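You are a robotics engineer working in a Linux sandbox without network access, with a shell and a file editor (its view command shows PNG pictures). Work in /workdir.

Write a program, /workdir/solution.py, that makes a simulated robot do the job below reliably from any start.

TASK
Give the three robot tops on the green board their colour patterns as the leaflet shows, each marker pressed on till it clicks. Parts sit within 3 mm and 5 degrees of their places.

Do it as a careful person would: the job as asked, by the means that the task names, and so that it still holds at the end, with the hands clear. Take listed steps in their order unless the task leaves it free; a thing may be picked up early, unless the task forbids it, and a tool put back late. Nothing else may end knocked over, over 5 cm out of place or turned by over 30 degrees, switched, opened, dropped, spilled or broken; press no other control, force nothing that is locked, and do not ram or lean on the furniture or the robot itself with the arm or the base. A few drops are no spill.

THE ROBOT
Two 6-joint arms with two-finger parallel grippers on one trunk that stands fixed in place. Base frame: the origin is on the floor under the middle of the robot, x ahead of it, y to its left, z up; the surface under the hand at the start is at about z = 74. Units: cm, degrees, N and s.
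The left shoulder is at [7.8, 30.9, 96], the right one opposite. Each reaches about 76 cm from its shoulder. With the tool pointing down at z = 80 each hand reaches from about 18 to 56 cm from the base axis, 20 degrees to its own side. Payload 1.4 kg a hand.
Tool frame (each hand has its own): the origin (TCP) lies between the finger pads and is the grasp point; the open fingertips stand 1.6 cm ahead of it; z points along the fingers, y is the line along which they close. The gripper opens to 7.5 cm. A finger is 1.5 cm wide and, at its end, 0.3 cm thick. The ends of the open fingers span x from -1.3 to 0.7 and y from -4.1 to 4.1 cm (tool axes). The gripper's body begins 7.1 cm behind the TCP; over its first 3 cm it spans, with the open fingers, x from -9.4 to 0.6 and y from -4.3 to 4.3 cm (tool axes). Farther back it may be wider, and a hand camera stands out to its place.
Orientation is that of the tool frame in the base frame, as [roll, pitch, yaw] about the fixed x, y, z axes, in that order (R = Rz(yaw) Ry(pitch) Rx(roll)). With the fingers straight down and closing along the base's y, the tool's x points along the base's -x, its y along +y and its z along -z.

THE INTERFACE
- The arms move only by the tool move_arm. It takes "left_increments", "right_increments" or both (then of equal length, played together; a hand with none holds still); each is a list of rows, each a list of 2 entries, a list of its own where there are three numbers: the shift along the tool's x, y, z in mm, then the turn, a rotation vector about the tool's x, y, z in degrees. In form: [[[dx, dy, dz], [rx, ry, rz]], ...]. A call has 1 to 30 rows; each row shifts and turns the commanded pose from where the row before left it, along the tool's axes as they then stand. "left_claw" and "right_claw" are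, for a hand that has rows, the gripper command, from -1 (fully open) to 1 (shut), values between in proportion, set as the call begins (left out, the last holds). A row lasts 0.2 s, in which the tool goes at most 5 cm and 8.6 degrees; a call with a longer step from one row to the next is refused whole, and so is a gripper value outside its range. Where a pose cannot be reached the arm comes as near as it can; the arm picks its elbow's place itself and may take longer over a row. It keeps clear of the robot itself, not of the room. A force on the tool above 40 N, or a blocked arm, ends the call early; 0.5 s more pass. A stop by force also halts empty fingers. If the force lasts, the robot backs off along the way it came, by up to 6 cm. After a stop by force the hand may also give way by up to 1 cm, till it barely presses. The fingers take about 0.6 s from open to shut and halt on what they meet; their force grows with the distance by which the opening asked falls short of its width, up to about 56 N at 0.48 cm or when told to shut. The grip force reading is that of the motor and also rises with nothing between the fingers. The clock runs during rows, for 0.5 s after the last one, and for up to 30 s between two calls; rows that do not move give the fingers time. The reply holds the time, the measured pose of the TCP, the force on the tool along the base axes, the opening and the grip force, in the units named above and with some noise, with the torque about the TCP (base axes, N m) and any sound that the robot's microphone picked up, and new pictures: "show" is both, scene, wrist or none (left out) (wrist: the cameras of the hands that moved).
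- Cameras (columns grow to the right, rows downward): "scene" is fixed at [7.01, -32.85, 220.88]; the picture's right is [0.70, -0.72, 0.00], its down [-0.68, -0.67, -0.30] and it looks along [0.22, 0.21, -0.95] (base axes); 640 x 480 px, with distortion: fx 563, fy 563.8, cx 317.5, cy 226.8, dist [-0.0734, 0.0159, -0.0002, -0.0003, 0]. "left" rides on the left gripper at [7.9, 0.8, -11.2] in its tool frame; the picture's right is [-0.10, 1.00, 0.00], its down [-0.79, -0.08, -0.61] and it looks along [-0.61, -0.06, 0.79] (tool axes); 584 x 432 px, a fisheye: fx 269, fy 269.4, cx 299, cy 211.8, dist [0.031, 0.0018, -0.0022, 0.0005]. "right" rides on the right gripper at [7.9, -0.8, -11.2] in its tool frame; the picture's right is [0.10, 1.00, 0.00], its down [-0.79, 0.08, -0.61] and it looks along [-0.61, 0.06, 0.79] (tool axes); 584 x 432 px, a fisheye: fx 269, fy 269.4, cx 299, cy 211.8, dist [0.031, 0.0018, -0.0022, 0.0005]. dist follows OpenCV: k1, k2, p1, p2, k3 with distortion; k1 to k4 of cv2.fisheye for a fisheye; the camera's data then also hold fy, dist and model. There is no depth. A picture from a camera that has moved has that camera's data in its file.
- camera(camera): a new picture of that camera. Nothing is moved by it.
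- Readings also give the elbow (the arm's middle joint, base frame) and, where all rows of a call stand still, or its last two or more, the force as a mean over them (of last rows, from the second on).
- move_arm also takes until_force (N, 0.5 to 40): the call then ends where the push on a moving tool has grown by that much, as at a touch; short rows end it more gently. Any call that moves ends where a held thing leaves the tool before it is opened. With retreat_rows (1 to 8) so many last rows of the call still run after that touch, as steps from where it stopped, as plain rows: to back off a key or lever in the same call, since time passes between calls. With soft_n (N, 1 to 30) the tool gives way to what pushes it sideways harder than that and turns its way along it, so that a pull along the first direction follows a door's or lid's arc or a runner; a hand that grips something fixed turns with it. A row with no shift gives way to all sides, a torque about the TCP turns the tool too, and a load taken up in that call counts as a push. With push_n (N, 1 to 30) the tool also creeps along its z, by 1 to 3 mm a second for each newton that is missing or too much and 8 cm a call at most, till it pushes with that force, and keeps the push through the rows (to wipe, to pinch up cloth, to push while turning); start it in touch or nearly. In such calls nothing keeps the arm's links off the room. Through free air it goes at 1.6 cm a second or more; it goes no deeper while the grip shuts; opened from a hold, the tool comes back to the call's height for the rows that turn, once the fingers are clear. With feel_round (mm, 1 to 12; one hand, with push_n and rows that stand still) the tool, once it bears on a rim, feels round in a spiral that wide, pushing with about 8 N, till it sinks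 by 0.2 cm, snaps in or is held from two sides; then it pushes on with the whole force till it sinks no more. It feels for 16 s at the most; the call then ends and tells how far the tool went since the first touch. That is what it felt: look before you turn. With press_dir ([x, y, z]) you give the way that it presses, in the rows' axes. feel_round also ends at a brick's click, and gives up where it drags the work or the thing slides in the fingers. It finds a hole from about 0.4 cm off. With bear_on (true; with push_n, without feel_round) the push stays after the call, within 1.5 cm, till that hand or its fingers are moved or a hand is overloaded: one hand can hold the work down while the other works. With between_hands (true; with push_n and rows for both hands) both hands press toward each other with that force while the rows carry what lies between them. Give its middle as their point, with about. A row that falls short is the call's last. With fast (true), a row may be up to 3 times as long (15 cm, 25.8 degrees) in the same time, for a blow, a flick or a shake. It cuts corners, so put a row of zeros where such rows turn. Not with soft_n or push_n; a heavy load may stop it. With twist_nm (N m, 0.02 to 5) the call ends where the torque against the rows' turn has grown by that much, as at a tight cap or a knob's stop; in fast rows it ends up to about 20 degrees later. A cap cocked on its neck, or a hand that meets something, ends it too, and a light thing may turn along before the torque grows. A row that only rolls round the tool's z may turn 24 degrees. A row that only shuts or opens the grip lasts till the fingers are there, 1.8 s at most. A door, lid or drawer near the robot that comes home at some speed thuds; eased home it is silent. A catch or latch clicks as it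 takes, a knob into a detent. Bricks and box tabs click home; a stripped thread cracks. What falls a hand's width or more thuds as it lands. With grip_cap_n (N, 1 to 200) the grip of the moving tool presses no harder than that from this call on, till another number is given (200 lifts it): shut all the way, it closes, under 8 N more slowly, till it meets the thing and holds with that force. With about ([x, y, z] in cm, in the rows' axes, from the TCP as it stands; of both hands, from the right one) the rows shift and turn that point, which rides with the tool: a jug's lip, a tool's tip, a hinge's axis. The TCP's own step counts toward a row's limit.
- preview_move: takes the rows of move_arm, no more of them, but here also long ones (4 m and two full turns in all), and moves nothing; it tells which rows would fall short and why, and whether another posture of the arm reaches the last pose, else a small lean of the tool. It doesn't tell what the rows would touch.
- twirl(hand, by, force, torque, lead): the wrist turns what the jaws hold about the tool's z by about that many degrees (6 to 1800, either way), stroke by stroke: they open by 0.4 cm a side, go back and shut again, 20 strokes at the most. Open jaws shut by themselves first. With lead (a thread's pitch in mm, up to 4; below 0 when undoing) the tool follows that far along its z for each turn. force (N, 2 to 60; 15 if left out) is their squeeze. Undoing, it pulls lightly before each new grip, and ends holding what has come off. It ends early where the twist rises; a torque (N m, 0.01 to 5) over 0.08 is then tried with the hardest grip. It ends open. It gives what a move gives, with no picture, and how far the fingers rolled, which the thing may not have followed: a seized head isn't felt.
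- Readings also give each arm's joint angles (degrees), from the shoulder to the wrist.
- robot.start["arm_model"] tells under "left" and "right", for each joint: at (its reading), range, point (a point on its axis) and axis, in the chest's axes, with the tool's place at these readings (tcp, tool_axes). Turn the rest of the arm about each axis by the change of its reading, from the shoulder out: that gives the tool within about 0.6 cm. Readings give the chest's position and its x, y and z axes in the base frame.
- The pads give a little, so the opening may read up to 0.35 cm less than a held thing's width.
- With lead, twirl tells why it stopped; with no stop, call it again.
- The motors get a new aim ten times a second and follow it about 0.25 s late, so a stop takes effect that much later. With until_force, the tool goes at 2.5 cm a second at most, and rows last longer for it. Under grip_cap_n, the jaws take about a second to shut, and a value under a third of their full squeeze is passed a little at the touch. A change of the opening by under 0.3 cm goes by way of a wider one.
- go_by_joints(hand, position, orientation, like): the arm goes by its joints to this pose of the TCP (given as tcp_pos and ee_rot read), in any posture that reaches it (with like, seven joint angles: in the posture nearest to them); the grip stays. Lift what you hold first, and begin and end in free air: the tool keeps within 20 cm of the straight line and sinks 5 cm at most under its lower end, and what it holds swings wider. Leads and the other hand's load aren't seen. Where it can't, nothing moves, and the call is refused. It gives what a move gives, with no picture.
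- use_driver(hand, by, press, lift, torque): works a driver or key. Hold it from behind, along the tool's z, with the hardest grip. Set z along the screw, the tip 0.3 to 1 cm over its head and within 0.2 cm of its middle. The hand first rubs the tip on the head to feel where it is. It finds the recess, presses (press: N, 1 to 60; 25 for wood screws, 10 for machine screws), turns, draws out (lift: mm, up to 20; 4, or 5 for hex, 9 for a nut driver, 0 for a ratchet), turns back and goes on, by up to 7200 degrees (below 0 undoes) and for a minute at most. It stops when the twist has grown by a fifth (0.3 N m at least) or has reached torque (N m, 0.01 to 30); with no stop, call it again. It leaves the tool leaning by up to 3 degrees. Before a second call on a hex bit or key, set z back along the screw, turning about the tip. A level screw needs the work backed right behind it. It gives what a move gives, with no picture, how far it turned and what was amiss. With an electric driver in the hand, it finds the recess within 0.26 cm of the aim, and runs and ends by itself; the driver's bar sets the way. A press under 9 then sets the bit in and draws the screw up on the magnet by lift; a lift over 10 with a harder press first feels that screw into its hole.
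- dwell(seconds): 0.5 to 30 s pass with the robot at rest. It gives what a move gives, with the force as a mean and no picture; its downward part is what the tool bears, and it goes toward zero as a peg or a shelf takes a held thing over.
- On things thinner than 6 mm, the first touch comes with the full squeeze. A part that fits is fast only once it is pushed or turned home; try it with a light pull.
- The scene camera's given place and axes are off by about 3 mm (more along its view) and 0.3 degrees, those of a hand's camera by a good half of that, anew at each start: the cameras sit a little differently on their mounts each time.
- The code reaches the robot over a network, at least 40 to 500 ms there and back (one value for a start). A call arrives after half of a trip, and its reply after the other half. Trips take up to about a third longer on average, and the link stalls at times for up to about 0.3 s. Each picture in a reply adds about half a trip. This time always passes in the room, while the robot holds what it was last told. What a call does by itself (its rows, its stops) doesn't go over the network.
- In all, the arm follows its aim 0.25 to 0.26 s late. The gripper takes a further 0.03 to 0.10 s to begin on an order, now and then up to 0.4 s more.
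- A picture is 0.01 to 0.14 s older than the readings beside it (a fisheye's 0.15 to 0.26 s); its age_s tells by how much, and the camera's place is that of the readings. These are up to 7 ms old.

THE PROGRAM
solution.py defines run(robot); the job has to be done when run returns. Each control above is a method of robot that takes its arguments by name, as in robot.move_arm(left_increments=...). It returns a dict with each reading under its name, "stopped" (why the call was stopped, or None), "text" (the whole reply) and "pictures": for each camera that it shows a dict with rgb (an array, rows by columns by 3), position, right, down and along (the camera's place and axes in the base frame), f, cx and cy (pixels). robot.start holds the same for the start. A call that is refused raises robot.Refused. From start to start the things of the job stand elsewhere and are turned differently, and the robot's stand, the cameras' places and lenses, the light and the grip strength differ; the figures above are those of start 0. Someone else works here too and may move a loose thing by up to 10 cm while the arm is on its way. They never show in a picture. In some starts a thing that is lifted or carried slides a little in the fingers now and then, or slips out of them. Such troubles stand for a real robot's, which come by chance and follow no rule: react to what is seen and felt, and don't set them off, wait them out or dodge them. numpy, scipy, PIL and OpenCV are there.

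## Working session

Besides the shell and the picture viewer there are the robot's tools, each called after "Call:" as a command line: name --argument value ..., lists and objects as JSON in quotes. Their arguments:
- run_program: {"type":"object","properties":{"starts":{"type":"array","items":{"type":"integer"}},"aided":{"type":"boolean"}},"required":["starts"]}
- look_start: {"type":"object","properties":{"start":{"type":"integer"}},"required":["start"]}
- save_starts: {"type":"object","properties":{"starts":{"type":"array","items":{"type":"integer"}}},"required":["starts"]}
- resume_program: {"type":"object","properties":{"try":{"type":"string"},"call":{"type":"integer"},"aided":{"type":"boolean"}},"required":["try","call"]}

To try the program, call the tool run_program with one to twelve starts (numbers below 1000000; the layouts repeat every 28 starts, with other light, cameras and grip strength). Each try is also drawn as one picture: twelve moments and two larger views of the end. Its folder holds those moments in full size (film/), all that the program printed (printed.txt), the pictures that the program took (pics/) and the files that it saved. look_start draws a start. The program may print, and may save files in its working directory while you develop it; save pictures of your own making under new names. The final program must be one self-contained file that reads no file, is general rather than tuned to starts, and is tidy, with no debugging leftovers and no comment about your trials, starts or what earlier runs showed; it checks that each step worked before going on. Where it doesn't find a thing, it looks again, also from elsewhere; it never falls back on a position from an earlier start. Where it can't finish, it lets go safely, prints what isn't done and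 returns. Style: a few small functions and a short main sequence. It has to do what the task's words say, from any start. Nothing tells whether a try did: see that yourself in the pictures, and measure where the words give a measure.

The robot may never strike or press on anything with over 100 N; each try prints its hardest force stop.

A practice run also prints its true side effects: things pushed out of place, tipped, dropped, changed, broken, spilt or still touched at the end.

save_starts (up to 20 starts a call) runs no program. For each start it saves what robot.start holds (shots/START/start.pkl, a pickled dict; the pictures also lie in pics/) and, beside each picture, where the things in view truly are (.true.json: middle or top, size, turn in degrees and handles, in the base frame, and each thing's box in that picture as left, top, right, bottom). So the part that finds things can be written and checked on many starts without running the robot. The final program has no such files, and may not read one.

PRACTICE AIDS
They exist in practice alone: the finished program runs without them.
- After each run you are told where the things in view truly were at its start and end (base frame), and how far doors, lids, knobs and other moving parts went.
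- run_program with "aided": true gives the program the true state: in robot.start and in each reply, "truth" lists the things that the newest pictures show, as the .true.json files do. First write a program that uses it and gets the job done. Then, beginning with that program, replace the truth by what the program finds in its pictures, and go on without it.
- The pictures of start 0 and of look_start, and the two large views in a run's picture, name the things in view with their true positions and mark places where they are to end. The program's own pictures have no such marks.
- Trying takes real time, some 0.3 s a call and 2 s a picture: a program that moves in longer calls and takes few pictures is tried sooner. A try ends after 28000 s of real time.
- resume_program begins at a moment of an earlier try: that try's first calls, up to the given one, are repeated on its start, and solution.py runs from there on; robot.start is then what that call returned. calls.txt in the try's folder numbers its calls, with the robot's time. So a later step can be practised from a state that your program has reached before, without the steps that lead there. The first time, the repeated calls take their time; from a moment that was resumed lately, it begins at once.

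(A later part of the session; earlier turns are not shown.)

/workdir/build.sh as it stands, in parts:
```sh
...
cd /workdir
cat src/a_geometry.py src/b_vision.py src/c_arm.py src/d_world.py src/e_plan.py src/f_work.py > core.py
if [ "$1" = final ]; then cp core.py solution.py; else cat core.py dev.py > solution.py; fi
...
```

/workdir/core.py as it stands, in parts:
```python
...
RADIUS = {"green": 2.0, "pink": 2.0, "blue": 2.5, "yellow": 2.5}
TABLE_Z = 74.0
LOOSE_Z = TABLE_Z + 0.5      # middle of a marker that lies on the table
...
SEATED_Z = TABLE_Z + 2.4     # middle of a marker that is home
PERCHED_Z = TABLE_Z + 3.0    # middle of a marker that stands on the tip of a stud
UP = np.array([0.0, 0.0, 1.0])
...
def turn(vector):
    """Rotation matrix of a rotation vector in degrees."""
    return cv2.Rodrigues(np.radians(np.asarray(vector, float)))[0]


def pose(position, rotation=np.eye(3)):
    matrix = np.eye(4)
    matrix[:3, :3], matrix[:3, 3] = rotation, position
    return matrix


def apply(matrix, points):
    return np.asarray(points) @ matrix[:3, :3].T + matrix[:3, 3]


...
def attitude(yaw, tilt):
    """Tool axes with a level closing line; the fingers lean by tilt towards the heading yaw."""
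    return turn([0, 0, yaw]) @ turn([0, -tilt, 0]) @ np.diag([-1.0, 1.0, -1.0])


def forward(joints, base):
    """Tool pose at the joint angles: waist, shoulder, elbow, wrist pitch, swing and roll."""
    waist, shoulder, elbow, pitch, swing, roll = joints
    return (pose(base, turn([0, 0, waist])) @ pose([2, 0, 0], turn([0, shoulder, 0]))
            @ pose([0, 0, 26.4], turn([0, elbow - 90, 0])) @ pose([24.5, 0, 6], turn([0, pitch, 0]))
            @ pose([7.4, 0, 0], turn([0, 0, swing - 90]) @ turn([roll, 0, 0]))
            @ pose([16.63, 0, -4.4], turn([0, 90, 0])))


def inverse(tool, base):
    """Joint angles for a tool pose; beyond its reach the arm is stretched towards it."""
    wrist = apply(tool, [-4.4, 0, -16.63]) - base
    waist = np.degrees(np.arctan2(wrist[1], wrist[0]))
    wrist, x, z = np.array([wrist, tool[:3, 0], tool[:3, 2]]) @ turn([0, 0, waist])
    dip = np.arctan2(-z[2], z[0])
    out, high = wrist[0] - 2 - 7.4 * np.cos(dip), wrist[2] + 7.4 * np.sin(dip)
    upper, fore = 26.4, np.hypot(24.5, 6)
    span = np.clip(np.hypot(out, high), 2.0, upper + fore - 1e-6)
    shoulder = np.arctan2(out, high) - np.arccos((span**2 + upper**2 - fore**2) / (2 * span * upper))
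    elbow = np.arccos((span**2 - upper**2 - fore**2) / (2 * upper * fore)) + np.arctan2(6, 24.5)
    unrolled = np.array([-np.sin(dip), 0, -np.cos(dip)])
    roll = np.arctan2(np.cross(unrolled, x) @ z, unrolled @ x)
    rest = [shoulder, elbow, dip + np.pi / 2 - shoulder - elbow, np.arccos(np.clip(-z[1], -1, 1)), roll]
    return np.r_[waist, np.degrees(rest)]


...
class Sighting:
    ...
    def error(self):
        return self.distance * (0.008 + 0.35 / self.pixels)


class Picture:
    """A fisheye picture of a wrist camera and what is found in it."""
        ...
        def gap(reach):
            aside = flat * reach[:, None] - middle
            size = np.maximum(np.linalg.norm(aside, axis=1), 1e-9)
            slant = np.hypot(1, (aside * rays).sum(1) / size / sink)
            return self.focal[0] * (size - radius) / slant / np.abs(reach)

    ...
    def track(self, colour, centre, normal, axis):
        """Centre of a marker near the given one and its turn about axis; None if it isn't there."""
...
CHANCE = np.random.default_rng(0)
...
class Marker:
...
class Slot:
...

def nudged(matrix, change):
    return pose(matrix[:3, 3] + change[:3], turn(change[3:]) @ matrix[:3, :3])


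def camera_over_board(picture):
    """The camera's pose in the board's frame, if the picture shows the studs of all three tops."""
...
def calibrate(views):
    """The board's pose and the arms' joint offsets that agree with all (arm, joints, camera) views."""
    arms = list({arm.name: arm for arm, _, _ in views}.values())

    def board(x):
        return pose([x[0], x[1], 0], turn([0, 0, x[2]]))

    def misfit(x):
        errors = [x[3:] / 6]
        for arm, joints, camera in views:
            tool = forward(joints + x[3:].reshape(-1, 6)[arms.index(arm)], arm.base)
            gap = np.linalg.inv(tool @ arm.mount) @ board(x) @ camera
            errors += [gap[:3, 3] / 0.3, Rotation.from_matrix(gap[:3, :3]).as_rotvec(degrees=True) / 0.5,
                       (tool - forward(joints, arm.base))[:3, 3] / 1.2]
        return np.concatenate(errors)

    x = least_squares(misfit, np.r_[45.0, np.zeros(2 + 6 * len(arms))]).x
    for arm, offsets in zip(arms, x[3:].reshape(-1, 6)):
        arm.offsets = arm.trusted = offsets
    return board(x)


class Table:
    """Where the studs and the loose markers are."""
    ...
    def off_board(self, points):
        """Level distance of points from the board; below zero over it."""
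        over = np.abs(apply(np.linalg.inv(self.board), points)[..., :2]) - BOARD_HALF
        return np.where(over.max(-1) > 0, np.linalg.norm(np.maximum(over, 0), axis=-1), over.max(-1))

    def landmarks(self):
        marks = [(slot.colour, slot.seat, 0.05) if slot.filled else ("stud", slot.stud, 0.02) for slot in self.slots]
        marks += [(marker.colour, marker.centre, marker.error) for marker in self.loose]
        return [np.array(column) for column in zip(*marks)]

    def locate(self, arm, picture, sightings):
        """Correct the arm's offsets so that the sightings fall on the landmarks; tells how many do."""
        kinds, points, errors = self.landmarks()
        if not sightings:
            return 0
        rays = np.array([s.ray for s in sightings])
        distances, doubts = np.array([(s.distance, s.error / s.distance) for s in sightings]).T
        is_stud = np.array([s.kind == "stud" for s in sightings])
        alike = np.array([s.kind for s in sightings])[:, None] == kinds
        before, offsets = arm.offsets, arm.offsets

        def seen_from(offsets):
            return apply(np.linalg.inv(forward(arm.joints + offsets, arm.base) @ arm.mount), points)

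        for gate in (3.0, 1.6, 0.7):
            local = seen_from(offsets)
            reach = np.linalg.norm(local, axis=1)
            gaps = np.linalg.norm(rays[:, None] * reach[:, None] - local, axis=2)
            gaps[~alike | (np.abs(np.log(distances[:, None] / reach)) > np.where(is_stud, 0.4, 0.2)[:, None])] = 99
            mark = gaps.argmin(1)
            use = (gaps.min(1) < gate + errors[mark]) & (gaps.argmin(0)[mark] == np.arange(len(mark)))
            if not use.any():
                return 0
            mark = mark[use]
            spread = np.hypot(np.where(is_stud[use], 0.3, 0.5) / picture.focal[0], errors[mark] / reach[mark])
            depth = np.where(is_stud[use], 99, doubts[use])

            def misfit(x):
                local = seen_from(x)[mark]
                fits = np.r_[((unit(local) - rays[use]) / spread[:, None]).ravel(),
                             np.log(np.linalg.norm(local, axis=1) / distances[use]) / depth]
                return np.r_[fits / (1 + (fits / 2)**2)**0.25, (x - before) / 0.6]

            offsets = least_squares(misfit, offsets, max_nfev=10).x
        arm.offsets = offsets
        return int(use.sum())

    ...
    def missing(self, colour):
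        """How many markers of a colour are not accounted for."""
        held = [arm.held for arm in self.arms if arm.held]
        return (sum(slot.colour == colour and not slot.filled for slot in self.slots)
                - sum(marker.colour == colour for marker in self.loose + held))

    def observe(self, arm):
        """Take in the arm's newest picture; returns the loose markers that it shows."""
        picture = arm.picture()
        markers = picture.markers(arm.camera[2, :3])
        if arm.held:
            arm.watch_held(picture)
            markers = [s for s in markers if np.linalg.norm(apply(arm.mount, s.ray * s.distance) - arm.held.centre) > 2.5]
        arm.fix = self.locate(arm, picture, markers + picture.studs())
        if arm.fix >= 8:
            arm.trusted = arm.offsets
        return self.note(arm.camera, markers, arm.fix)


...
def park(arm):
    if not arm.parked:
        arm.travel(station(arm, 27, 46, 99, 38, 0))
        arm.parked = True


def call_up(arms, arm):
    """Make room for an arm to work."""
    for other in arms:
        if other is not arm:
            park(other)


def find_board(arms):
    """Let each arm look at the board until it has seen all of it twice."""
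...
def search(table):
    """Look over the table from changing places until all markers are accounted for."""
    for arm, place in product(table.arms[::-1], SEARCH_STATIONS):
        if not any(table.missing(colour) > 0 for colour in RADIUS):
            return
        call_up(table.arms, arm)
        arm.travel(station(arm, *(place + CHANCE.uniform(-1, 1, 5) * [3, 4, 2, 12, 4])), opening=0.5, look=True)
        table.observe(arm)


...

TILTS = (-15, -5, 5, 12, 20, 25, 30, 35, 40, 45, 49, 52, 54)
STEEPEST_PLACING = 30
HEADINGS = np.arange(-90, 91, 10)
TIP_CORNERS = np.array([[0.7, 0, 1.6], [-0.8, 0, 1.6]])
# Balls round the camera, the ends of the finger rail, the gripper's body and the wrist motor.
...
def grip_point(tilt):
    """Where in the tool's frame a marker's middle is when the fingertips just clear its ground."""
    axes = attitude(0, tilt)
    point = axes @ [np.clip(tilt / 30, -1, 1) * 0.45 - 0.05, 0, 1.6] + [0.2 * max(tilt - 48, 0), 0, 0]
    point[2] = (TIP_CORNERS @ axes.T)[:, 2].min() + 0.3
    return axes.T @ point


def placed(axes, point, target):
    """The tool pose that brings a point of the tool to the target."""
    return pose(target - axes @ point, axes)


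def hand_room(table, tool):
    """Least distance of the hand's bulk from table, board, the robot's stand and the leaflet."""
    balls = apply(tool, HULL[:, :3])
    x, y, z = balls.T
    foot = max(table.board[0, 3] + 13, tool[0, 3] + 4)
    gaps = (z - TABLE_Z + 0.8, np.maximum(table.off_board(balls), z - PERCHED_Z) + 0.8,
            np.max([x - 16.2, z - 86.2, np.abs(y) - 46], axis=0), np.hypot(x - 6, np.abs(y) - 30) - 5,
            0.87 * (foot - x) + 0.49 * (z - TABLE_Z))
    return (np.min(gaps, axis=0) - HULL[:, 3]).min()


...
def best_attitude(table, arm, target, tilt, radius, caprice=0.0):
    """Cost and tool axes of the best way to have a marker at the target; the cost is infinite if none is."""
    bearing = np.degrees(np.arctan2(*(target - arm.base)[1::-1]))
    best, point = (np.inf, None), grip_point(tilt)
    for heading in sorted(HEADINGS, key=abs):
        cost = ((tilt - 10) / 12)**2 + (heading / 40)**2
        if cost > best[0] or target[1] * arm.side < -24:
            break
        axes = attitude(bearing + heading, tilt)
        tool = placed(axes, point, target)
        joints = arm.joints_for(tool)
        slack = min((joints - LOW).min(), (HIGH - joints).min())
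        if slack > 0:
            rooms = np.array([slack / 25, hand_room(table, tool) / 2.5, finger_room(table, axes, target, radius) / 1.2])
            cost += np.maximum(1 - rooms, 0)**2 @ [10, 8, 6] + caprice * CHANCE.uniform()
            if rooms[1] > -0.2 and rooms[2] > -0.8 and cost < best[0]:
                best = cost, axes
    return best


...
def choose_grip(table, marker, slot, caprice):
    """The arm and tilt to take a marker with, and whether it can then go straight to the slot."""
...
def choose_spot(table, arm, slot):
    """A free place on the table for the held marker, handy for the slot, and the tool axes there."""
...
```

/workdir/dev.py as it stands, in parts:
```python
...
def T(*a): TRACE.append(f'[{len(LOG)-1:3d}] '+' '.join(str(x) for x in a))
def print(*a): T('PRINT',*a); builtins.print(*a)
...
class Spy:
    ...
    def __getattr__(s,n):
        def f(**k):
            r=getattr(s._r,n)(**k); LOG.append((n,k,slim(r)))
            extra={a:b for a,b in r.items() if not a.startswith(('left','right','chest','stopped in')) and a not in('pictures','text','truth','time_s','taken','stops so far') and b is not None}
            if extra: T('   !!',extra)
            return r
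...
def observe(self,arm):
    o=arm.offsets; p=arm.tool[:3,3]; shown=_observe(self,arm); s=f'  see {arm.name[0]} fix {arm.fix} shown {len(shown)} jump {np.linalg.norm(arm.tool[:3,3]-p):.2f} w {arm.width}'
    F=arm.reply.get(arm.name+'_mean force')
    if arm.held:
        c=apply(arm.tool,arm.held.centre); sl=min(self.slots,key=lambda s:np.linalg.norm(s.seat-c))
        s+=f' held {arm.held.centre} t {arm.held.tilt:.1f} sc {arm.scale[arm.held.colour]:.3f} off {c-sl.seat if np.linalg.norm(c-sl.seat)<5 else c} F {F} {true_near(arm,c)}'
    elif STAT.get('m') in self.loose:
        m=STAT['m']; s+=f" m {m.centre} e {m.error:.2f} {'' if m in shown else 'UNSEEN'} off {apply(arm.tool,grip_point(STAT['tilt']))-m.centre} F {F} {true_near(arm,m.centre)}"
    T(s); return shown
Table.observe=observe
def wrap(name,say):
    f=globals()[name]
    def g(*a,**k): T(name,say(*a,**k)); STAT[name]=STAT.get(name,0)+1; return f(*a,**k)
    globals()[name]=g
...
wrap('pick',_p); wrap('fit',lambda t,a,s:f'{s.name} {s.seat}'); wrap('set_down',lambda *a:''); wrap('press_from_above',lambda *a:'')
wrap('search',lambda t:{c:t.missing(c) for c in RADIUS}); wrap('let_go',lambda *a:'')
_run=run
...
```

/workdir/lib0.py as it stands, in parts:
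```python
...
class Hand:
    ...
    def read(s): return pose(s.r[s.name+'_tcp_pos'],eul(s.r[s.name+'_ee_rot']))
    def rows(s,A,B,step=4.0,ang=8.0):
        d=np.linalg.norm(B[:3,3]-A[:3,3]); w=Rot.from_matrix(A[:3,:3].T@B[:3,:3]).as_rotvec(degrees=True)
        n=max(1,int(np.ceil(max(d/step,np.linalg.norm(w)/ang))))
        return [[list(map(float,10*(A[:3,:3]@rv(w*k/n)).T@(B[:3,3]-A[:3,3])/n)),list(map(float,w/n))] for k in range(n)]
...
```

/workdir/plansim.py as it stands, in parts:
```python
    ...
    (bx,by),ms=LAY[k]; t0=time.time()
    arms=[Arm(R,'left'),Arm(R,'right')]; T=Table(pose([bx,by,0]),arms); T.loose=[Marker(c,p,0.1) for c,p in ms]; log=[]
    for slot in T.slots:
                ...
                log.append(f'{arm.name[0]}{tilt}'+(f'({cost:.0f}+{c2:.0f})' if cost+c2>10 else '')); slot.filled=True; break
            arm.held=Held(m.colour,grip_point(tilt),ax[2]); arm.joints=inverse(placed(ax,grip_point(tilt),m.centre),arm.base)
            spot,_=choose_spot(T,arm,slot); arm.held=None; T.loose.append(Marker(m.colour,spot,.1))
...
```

```bash
cd /workdir && mkdir -p old && cp -r src old/src_v1 && cp core.py old/core_v1.py && python - <<'E'
import re
p='src/a_geometry.py'; s=open(p).read()
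s=s.replace("span = np.clip(np.hypot(out, high), 2.0, upper + fore - 1e-6)","span = np.clip(np.hypot(out, high), 2.0, upper + fore - 0.02)")
s=s.replace('''def apply(matrix, points):''','''def spin(rotation):
    """Rotation vector in degrees of a rotation matrix."""
    return Rotation.from_matrix(rotation[:3, :3]).as_rotvec(degrees=True)


def nudged(matrix, change):
    """A pose after a shift and a turn about its own origin, both in the outer axes."""
    return pose(matrix[:3, 3] + change[:3], turn(change[3:]) @ matrix[:3, :3])


def apply(matrix, points):''')
open(p,'w').write(s)
E
cat > src/c_arm.py <<'E'


# ---------------------------------------------------------------- the arm

LOW = np.array([-140.0, -85.0, 18.0, -83.0, 7.0, -112.0])       # usable joint ranges
HIGH = np.array([140.0, 112.0, 170.0, 83.0, 173.0, 112.0])
LAG = np.array([0.28, 0.55, 0.85, 0.8, 0.5, 0.5])               # by which friction holds a joint back
LAG_PER_CM = np.array([0, 0.016, 0, 0, 0, 0])                   # and more with the arm's reach
GIVE = np.array([0.3, 0.3, 0.3, 0.6, 0.6, 0.6])                 # scale from a joint's load to its yield
RUN_UP = np.array([-1.0, 0, 2.0, 0, 0, 1.5])                    # of waist, elbow and roll; the rest follows
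RUN_UP_HEIGHT = 2.5
EASE = (1, 1, 0.66, 0.38, 0.18, 0.06, 0)
CARRY_Z = TABLE_Z + 8.0
STILL = [[0.0, 0.0, 0.0], [0.0, 0.0, 0.0]]


class Setback(Exception):
    """A step did not work; it is to be planned anew."""


@dataclass
class Held:
    """The marker between the fingers, in the tool's frame."""
    colour: str
    centre: np.ndarray
    normal: np.ndarray

    @property
    def tilt(self):
        """The tilt of the tool at which the marker is level."""
        return np.degrees(np.arctan2(-self.normal[0], -self.normal[2]))


class Arm:
    """One arm, steered by its joints. Its true pose differs from its readings by an error (a shift
    of the whole arm and a turn of the three wrist joints) that the pictures tell."""

    def __init__(self, robot, name):
        self.robot, self.name, self.other = robot, name, None
        self.side = 1 if name == "left" else -1
        self.base = np.array([6.0, 30.0 * self.side, 96.0])
        self.error = self.trusted = np.zeros(6)
        self.fix = 0                                 # how many landmarks the newest picture matched
        self.scale = dict.fromkeys(RADIUS, 0.99)     # true distance of a marker over that judged by its size
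        self.limit = 44.0                            # it swings round no farther ahead than this
        self.held, self.clicked, self.parked = None, False, False
        self.take(robot.start)
        self.command = self.reading
        self.mount = np.linalg.inv(self.reading) @ self.picture().pose

    def take(self, reply):
        self.reply = reply
        axes = Rotation.from_euler("xyz", reply[self.name + "_ee_rot"], degrees=True).as_matrix()
        self.reading = pose(reply[self.name + "_tcp_pos"], axes)
        self.joints = inverse(self.reading, self.base)
        self.width = reply[self.name + "_gripper_width"]
        self.clicked |= any(sound in str(reply.get("heard")) for sound in ("snap", "click"))

    def picture(self):
        return Picture(self.reply["pictures"][self.name])

    def tool_at(self, joints, error):
        return forward(joints + np.r_[0, 0, 0, error[3:]], self.base + error[:3])

    def joints_for(self, tool):
        return inverse(tool, self.base + self.error[:3]) - np.r_[0, 0, 0, self.error[3:]]

    @property
    def tool(self):
        return self.tool_at(self.joints, self.error)

    @property
    def camera(self):
        return self.tool @ self.mount

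    def levers(self, joints, point):
        """How a point of the tool moves for a degree of each joint."""
        places = np.array([apply(self.tool_at(joints + step, self.error), point) for step in 0.1 * np.eye(7, 6)])
        return 10 * (places[:6] - places[6]).T

    def play(self, path, opening=None, rest=0, look=False):
        """Command a list of joint angles, a row for each (more where the step is too long)."""
        rows, options, self.parked = [], {}, False
        for joints in path:
            goal, parts = forward(np.clip(joints, LOW - 3, HIGH + 4), self.base), 2
            while parts > 1:
                step = np.linalg.inv(self.command) @ goal
                parts = int(max(np.linalg.norm(step[:3, 3]) / 4.8, np.linalg.norm(spin(step)) / 8.3)) + 1
                shift, rotation = np.round(10 * step[:3, 3] / parts, 1), np.round(spin(step) / parts, 2)
                rows.append([shift.tolist(), rotation.tolist()])
                self.command = self.command @ pose(shift / 10, turn(rotation))
        rows += [STILL] * max(rest, 3 * look)
        if opening is not None:
            options[self.name + "_claw"] = float(np.clip(1 - opening / 3.75, -1, 1))
        for first in range(0, len(rows), 30):
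            if look and first + 30 >= len(rows):
                options["show"] = "wrist"
            self.take(self.robot.move_arm(**{self.name + "_increments": rows[first:first + 30]}, **options))
            if self.reply["stopped"]:
                self.other.take(self.reply)
                self.command, self.other.command = self.reading, self.other.reading
                raise Setback(self.reply["stopped"])
            if "out of reach" in self.reply["text"]:
                self.command = self.reading
                raise Setback(f"the {self.name} arm fell short")

    def follow(self, aims, push=0.0, **options):
        """Go through joint angles, leading each joint by its lag; push is a force straight down."""
        lag = LAG + LAG_PER_CM * np.hypot(*(self.reading[:3, 3] - self.base)[:2])
        lead = 0.6 * np.clip(inverse(self.command, self.base) - self.joints, -lag, lag)
        load = -push * GIVE * self.levers(self.joints, np.zeros(3))[2]
        path = []
        for before, aim in zip([self.joints, *aims], aims):
            lead = np.where(np.abs(aim - before) > 0.03, np.sign(aim - before) * lag, lead)
            path.append(aim + lead + load)
        self.play(path, **options)

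    def approach(self, axes, point, target, free=True, **options):
        """Bring a point of the tool straight down to the target. From rest the joints only move in
        jerks, so all of them take a run-up. In free air, what is missed corrects the command."""
        aim, run_up = self.joints_for(placed(axes, point, target)), RUN_UP.copy()
        levers = self.levers(aim, point)
        run_up[[1, 3, 4]] = np.linalg.solve(levers[:, [1, 3, 4]], RUN_UP_HEIGHT * UP - levers @ RUN_UP)
        self.follow([aim + part * run_up for part in EASE], rest=2, **options)
        goal = self.tool_at(aim, self.error)
        miss = apply(self.tool, point) - apply(goal, point)
        if free:
            self.command = nudged(self.command, np.r_[0.6 * miss, 0.2 * spin(self.tool @ np.linalg.inv(goal))])
        return miss

    def steady(self, axes, point, target, within):
        """Approach a target in free air until it is met closely enough."""
        for _ in range(4):
            if (np.abs(self.approach(axes, point, target)) < within).all():
                break

    def rise(self, height, **options):
        self.follow([self.joints_for(pose(part * height * UP) @ self.tool) for part in (0.2, 0.5, 0.8, 1)], **options)

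    def polar(self, tool):
        """A pose as bearing and distance from the shoulder, height, heading and tilt."""
        x, y = tool[:2, 3] - self.base[:2]
        yaw = np.degrees(np.arctan2(-tool[0, 1], tool[1, 1]))
        bearing = np.degrees(np.arctan2(y, x))
        tilt = np.degrees(np.arctan2(-tool[2, 0], -tool[2, 2]))
        return np.array([bearing, np.hypot(x, y), tool[2, 3], (yaw - bearing + 180) % 360 - 180, tilt])

    def travel(self, goal, **options):
        """Rise, draw clear of leaflet and stand, swing round, reach out and come down to a true tool pose."""
        self.error = self.trusted
        start, end = self.polar(self.tool), self.polar(goal)
        corners = np.array([start] * 3 + [end] * 3)
        corners[1:5, 2] = np.maximum(corners[1:5, 2], CARRY_Z)
        if abs(end[0] - start[0]) > 3:
            nearest_ahead = np.radians(np.clip(0, *sorted((start[0], end[0]))))
            corners[2:4, 1] = np.clip(corners[2:4, 1], 25, (self.limit - self.base[0]) / np.cos(nearest_ahead))
        aims = []
        for a, b in zip(corners, corners[1:]):
            change = np.abs(b - a)
            count = np.ceil(max(np.radians(change[0]) * max(a[1], b[1]) / 3.2, change[1] / 3.2, change[2] / 2.0,
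                                (change[0] + change[3]) / 7.5, change[4] / 5))
            for bearing, distance, z, heading, tilt in np.linspace(a, b, int(count) + 1)[1:]:
                x, y, _ = self.base + turn([0, 0, bearing]) @ [distance, 0, 0]
                aims.append(self.joints_for(pose([x, y, z], attitude(bearing + heading, tilt))))
        self.follow(aims, **options)

    def watch_held(self, picture):
        """Measure the held marker anew, since it may have slid or turned in the fingers."""
        held, to_camera = self.held, np.linalg.inv(self.mount)
        scale = self.scale[held.colour]
        fit = picture.track(held.colour, apply(to_camera, held.centre) / scale, to_camera[:3, :3] @ held.normal,
                            to_camera[:3, 1])
        if fit:
            held.centre = apply(self.mount, fit[0] * scale)
            if abs(fit[1]) > 4.5:
                held.normal = turn([0, fit[1], 0]) @ held.normal

    def held_rests_at(self, z, trust):
        """The held marker's height is known, which tells how far it is from the camera."""
        eye, centre = self.camera[:3, 3], apply(self.tool, self.held.centre)
        ratio = 1 + trust * np.clip((z - eye[2]) / (centre[2] - eye[2]) - 1, -0.03, 0.03)
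        self.scale[self.held.colour] = np.clip(self.scale[self.held.colour] * ratio, 0.96, 1.025)
        self.held.centre = apply(np.linalg.inv(self.tool), eye + ratio * (centre - eye))
E
python - <<'E'
p='src/a_geometry.py'; s=open(p).read()
s=s.replace('''def forward(joints, base):''','''def placed(axes, point, target):
    """The tool pose that brings a point of the tool to the target."""
    return pose(target - axes @ point, axes)


def forward(joints, base):''')
open(p,'w').write(s)

p='src/d_world.py'; s=open(p).read()
s=s.replace('''def nudged(matrix, change):
    return pose(matrix[:3, 3] + change[:3], turn(change[3:]) @ matrix[:3, :3])


''','')
s=s.replace("the arms' joint offsets that","the arms' errors that")
s=s.replace('''        errors = [x[3:] / 6]
''','''        errors = [x[3:] / 4]
''')
s=s.replace("tool = forward(joints + x[3:].reshape(-1, 6)[arms.index(arm)], arm.base)","tool = arm.tool_at(joints, x[3:].reshape(-1, 6)[arms.index(arm)])")
s=s.replace('''            errors += [gap[:3, 3] / 0.3, Rotation.from_matrix(gap[:3, :3]).as_rotvec(degrees=True) / 0.5,
                       (tool - forward(joints, arm.base))[:3, 3] / 1.2]''','''            errors += [gap[:3, 3] / 0.3, spin(gap) / 0.5, (tool - forward(joints, arm.base))[:3, 3] / 1.0]''')
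s=s.replace('''    for arm, offsets in zip(arms, x[3:].reshape(-1, 6)):
        arm.offsets = arm.trusted = offsets''','''    for arm, error in zip(arms, x[3:].reshape(-1, 6)):
        arm.error = arm.trusted = error''')
s=s.replace("Correct the arm's offsets so","Correct the arm's error so")
s=s.replace('''        before, offsets = arm.offsets, arm.offsets

        def seen_from(offsets):
            return apply(np.linalg.inv(forward(arm.joints + offsets, arm.base) @ arm.mount), points)
''','''        error = arm.error

        def seen_from(error):
            return apply(np.linalg.inv(arm.tool_at(arm.joints, error) @ arm.mount), points)
''')
s=s.replace("local = seen_from(offsets)\n","local = seen_from(error)\n").replace("(x - before) / 0.6]","(x - arm.error) / 0.45]")
s=s.replace('''            offsets = least_squares(misfit, offsets, max_nfev=10).x
        arm.offsets = offsets''','''            error = least_squares(misfit, error, max_nfev=10).x
        arm.error = error''')
s=s.replace("arm.trusted = arm.offsets","arm.trusted = arm.error")
s=s.replace("kinds, points, errors = self.landmarks()","kinds, points, blurs = self.landmarks()").replace("gate + errors[mark]","gate + blurs[mark]").replace("errors[mark] / reach[mark]","blurs[mark] / reach[mark]")
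s=s.replace('''def call_up(arms, arm):
    """Make room for an arm to work."""
    for other in arms:
        if other is not arm:
            park(other)


''','').replace("call_up(arms, arm)","park(arm.other)").replace("call_up(table.arms, arm)","park(arm.other)")
open(p,'w').write(s)

p='src/e_plan.py'; s=open(p).read()
s=s.replace("TILTS = (-15, -5, 5, 12, 20, 25, 30, 35, 40, 45, 49, 52, 54)","TILTS = (-22, -13, -4, 5, 12, 20, 25, 30, 35, 40, 45, 49, 52, 55)")
s=s.replace('''TIP_CORNERS =''','''TIP_GAP = 0.3                # by which the fingertips stay above the held marker's underside
TIP_CORNERS =''',1)
s=s.replace(''' + [0.2 * max(tilt - 48, 0), 0, 0]
    point[2] = (TIP_CORNERS @ axes.T)[:, 2].min() + 0.3''','''
    point[2] = (TIP_CORNERS @ axes.T)[:, 2].min() + 0.5 - TIP_GAP''')
s=s.replace('''def placed(axes, point, target):
    """The tool pose that brings a point of the tool to the target."""
    return pose(target - axes @ point, axes)
''','''def lowest_tip(axes):
    return min(TIP_CORNERS, key=lambda corner: corner @ axes[2])
''')
s=s.replace("np.hypot(x - 6, np.abs(y) - 30) - 5,","np.hypot(x - 6, np.abs(y) - 30) - 7,")
s=s.replace('''        if slack > 0:
            rooms = np.array([slack / 25, hand_room''','''        short = np.linalg.norm((arm.tool_at(joints, arm.error) - tool)[:3, 3])
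        if slack > 0 or (tilt == TILTS[-1] and heading == 0 and short < 3):     # at full stretch, grip what it reaches
            rooms = np.array([slack / 20, hand_room''')
open(p,'w').write(s)
E
cat > src/f_work.py <<'E'


# ---------------------------------------------------------------- handling a marker

def hover(arm, axes, point, target, **options):
    """Travel until a point of the tool is at a target in free air, and take a picture there."""
    arm.travel(placed(axes, point, target + RUN_UP_HEIGHT * UP), **options)
    arm.approach(axes, point, target, look=True)


def look_after(table, arm):
    """Take in the newest picture and make sure that the fingers still hold their marker."""
    if abs(arm.width - 2 * RADIUS[arm.held.colour] + 0.1) > 0.45:
        arm.held = None
        raise Setback("the marker is not between the fingers")
    table.observe(arm)


def feel_ground(arm, axes, point, target):
    """Touch the ground lightly with the open fingertips; returns how far above its expected level it is."""
    expected = apply(placed(axes, point, target), lowest_tip(axes))[2] - TIP_GAP
    for depth in (0.8, 1.4):
        if arm.approach(axes, point, target - depth * UP, free=False)[2] > 0.35:
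            break
    return apply(arm.tool, lowest_tip(axes))[2] - expected


def pick(table, arm, marker, tilt, caprice):
    """Come down round a loose marker and grip it with the fingertips just clear of the ground."""
    radius, point, planned = RADIUS[marker.colour], grip_point(tilt), marker.centre
    axes = best_attitude(table, arm, planned, tilt, radius, caprice)[1]
    hover(arm, axes, point, planned + 3.0 * UP, opening=2 * radius + 1.8)
    if marker not in table.observe(arm):
        table.loose.remove(marker)
        raise Setback(f"a {marker.colour} marker is not where it was")
    if np.linalg.norm(marker.centre - planned) > 1.5:
        raise Setback(f"a {marker.colour} marker lies elsewhere than planned")
    arm.steady(axes, point, marker.centre + 1.6 * UP, within=0.25)
    ground = feel_ground(arm, axes, point, marker.centre)
    if ground > 0.85:
        raise Setback(f"the fingers met something beside a {marker.colour} marker")
    arm.steady(axes, point, marker.centre + ground * UP, within=[0.3, 0.3, 0.12])
    table.loose.remove(marker)
    arm.held = Held(marker.colour, apply(np.linalg.inv(arm.tool), marker.centre) * [1, 0, 1], arm.tool[2, :3])
    arm.play([], opening=0, rest=6, look=True)
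    look_after(table, arm)
    if arm.fix >= 6 and tilt <= STEEPEST_PLACING and table.off_board(marker.centre) > radius:
        arm.held_rests_at(LOOSE_Z, 0.3)


def let_go(table, arm):
    """Ease off, open the fingers, rise and look; returns the marker's entry in the map."""
    marker = Marker(arm.held.colour, apply(arm.tool, arm.held.centre), 1.0)
    arm.follow([arm.joints], rest=1)
    arm.held = None
    table.loose.append(marker)
    arm.play([], opening=2 * RADIUS[marker.colour] + 1.4, rest=3)
    arm.rise(4.0, look=True)
    table.observe(arm)
    return marker


def set_down(table, arm, slot):
    """Lay the held marker on a free place of the table."""
    spot, axes = choose_spot(table, arm, slot)
    hover(arm, axes, arm.held.centre, spot + 3.5 * UP)
    look_after(table, arm)
    radius = RADIUS[arm.held.colour]
    if any(np.linalg.norm(marker.centre - spot) < radius + RADIUS[marker.colour] + 0.5 for marker in table.loose):
        raise Setback("the chosen place is taken")
    rim = radius * np.linalg.norm((axes @ arm.held.normal)[:2])
    tips = (arm.held.centre - lowest_tip(axes)) @ axes[2] - 0.5
    arm.approach(axes, arm.held.centre, spot + (max(rim, tips) - 0.1) * UP, free=False)
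    let_go(table, arm)


def press(arm, forces, look=False):
    """Push straight down, harder and harder, until a click is heard."""
    for force in forces:
        arm.follow([arm.joints], push=force, rest=3, look=look)
        if arm.clicked:
            break


def find_hole(table, arm, slot, axes):
    """Lower the held marker on the stud and push; where it stands on the stud's tip, aim anew."""
    for attempt in range(8):
        axes = attitude(np.degrees(np.arctan2(-axes[0, 1], axes[1, 1])), arm.held.tilt)
        aim = slot.seat + CHANCE.normal(0, 0.04 * max(attempt - 2, 0), 3) * [1, 1, 0]
        arm.steady(axes, arm.held.centre, aim + 1.3 * UP, within=[0.12, 0.12, 0.3])
        arm.approach(axes, arm.held.centre, aim + 0.3 * UP, free=False)
        press(arm, [6], look=True)
        look_after(table, arm)
        off = apply(arm.tool, arm.held.centre) - slot.seat
        if arm.clicked or np.abs(off).max() < 0.3:
            return
        if np.abs(off).max() < 0.9:
            arm.held_rests_at(PERCHED_Z, 0.6)
    raise Setback(f"the hole was not found at the {slot.name}")


def press_from_above(table, arm, slot, axes):
    """Press a marker that has dropped onto its stud with the shut fingertips."""
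    arm.approach(axes, lowest_tip(axes), slot.seat + 2.5 * UP, opening=0)
    arm.approach(axes, lowest_tip(axes), slot.seat + 0.2 * UP, free=False)
    press(arm, [7, 13, 19])
    arm.rise(4.0)


def fit(table, arm, slot):
    """Put the held marker on the slot's stud and press it until it clicks."""
    axes = best_attitude(table, arm, slot.seat, arm.held.tilt, RADIUS[slot.colour])[1]
    if axes is None:
        raise Setback(f"the {slot.name} is out of reach in this grip")
    hover(arm, axes, arm.held.centre, slot.seat + 2.2 * UP)
    look_after(table, arm)
    if arm.fix < 4:
        raise Setback("the studs are not seen")
    arm.clicked = False
    find_hole(table, arm, slot, axes)
    if arm.clicked:
        arm.held_rests_at(SEATED_Z, 0.7)
    else:
        press(arm, [11, 17])
    marker = let_go(table, arm)
    if not arm.clicked and np.linalg.norm(marker.centre - slot.seat) < 0.6:
        press_from_above(table, arm, slot, axes)
    if not arm.clicked:
        raise Setback(f"no click was heard at the {slot.name}")
    slot.filled = True
    table.loose.remove(marker)


# ---------------------------------------------------------------- the job

def work_on(table, slot, caprice):
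    """Take one step towards filling the slot: clear the board, look for a marker, or move one."""
    for arm in table.arms:
        if arm.held:
            return set_down(table, arm, slot if arm.held.colour == slot.colour else None)
    if any(table.missing(colour) > 0 for colour in RADIUS):
        search(table)
    strays = [marker for marker in table.loose if table.off_board(marker.centre) < 0 and marker.spurned < 3]
    markers = strays or [marker for marker in table.loose if marker.colour == slot.colour]
    if not markers:
        raise Setback(f"no {slot.colour} marker is found")
    marker = max(markers, key=lambda marker: marker.centre[1] - 100 * marker.spurned)
    arm, tilt, direct = choose_grip(table, marker, None if strays else slot, caprice)
    park(arm.other)
    pick(table, arm, marker, tilt, caprice)
    return fit(table, arm, slot) if direct else None


def fill(table, slot):
    setbacks = 0
    for _ in range(24):
        try:
            work_on(table, slot, caprice=min(2 * setbacks, 8))
        except Setback as setback:
            setbacks += 1
            print(f"Trying again: {setback}.")
        if slot.filled or setbacks > 10:
            return


def run(robot):
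    arms = [Arm(robot, "left"), Arm(robot, "right")]
    arms[0].other, arms[1].other = arms[::-1]
    table = find_board(arms)
    for slot in table.slots:
        fill(table, slot)
    for arm in arms:
        park(arm)
    for slot in table.slots:
        if not slot.filled:
            print(f"Not done: the {slot.colour} marker at the {slot.name}.")
E
python - <<'E'
p='/workdir/dev.py'; s=open(p).read()
s=s.replace("o=arm.offsets; ","")
s=s.replace("def wrap(name,say):",'''_approach=Arm.approach
def approach(self,axes,point,target,free=True,**k):
    m=_approach(self,axes,point,target,free,**k); T(f"    appr {'free' if free else 'TOUCH'} z {target[2]:.2f} miss {m} F {self.reply.get(self.name+'_mean force')}"); return m
Arm.approach=approach
_feel=feel_ground
def feel_ground(*a):
    g=_feel(*a); T(f'   ground {g:.2f}'); return g
_fb=find_board
def find_board(arms):
    t=_fb(arms); T('board',t.board[:2,3],[a.error for a in arms],{c:t.missing(c) for c in RADIUS}); return t
def wrap(name,say):''')
s=s.replace("wrap('search',","wrap('press',lambda a,f,**k:f); wrap('search',")
s=s.replace("            extra={a:b","            if 'out of reach' in r['text']: T('   SHORT',[v for a,v in r.items() if 'out of reach' in a])\n            extra={a:b")
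open(p,'w').write(s)
p='/workdir/plansim.py'; s=open(p).read()
s=s.replace("T=Table(","\n    for a in arms: a.error=np.array([-1.6,0,.3,-4,0,0.])\n    T=Table(")
s=s.replace("arm.joints=inverse(placed(ax,grip_point(tilt),m.centre),arm.base)","arm.joints=arm.joints_for(placed(ax,grip_point(tilt),m.centre))")
open(p,'w').write(s)
E
./build.sh && (python plansim.py 1 2 3 5 8 10 14 15 23 27 > tmp/p1.txt & python plansim.py 0 7 13 18 22 25 24 17 12 6 > tmp/p2.txt; wait; cat tmp/p1.txt tmp/p2.txt)
```

```text
1 (49.5, 1) 16 13 s <l49(11) [71. 43.]>[50. 40.]> l12 l20 l12 l12 l12 r20 l30 r25 l12 r12 r12 r25 r12 r12 r12
0 (49.5, -8) 17 31 s l12 l12 l20 l12 l20 r12 <l35(4) [63.  8.]>[35. 12.]> r20 r20 r12 r12 r12 <r35(4) [ 66. -39.]>[ 50. -47.]> r12 r12 r12 r12
7 (39.5, 2) 15 8 s l-4 l20 l5 l12 l-4 r5 l12 r25 r12 r20 r12 r20 r12 r12 r12
13 (39.5, -4) 15 6 s l12 l12 l-4 l12 l-4 r12 r12 r5 r25 r-4 r-4 r-4 r12 r12 r12
18 (39.5, 2) 15 6 s l12 l12 l12 l12 l-4 l-4 l5 r12 l-4 r20 r-4 r-4 r12 r12 r5
22 (39.5, -8) 15 7 s r12 l12 l5 l12 l20 l12 r12 r5 l20 r-4 r12 r12 r5 r-4 r12
25 (39.5, 1) 15 8 s l-4 l12 l12 l12 l-4 l-4 l20 r5 l-4 r5 r-4 r12 r5 r12 r12
24 (49.5, -14) 16 4 s l12 l20 <l35(4) [67. 30.]>[50. 25.]> l25 l20 r12 r12 r20 r12 r12 r25 r12 r12 r20 r12 r12
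17 (44.5, -4) 16 14 s l12 l12 l12 l12 l12 l12 <l35(4) [67. 22.]>[52. 29.]> l20 r12 r12 r12 r5 r5 r20 r12 r12
12 (49.5, 6) 15 5 s l12 l12 l12 l30 l20 l12 l20 l25 r25 r12 r12 r20 r30 r12 r12
6 (49.5, 6) 16 20 s l12 l12 l12 l12 l12 l12 l25 l25 r25 r12 r12 <r35(4) [62. -8.]>[ 50. -27.]> r25 r12 r12 r30Traceback (most recent call last):
  File "/workdir/plansim.py", line 23, in <module>
    spot,_=choose_spot(T,arm,slot); arm.held=None; T.loose.append(Marker(m.colour,spot,.1))
           ~~~~~~~~~~~^^^^^^^^^^^^
  File "/workdir/core.py", line 773, in choose_spot
    cost, axes = min(((cost + abs(tilt - level) / 5, axes) for tilt in tilts
                 ~~~^^^^^^^^^^^^^^^^^^^^^^^^^^^^^^^^^^^^^^^^^^^^^^^^^^^^^^^^
                      for cost, axes in [best_attitude(table, arm, spot, tilt, radius)]), key=lambda way: way[0])
                      ^^^^^^^^^^^^^^^^^^^^^^^^^^^^^^^^^^^^^^^^^^^^^^^^^^^^^^^^^^^^^^^^^^^^^^^^^^^^^^^^^^^^^^^^^^^
ValueError: min() iterable argument is empty
```

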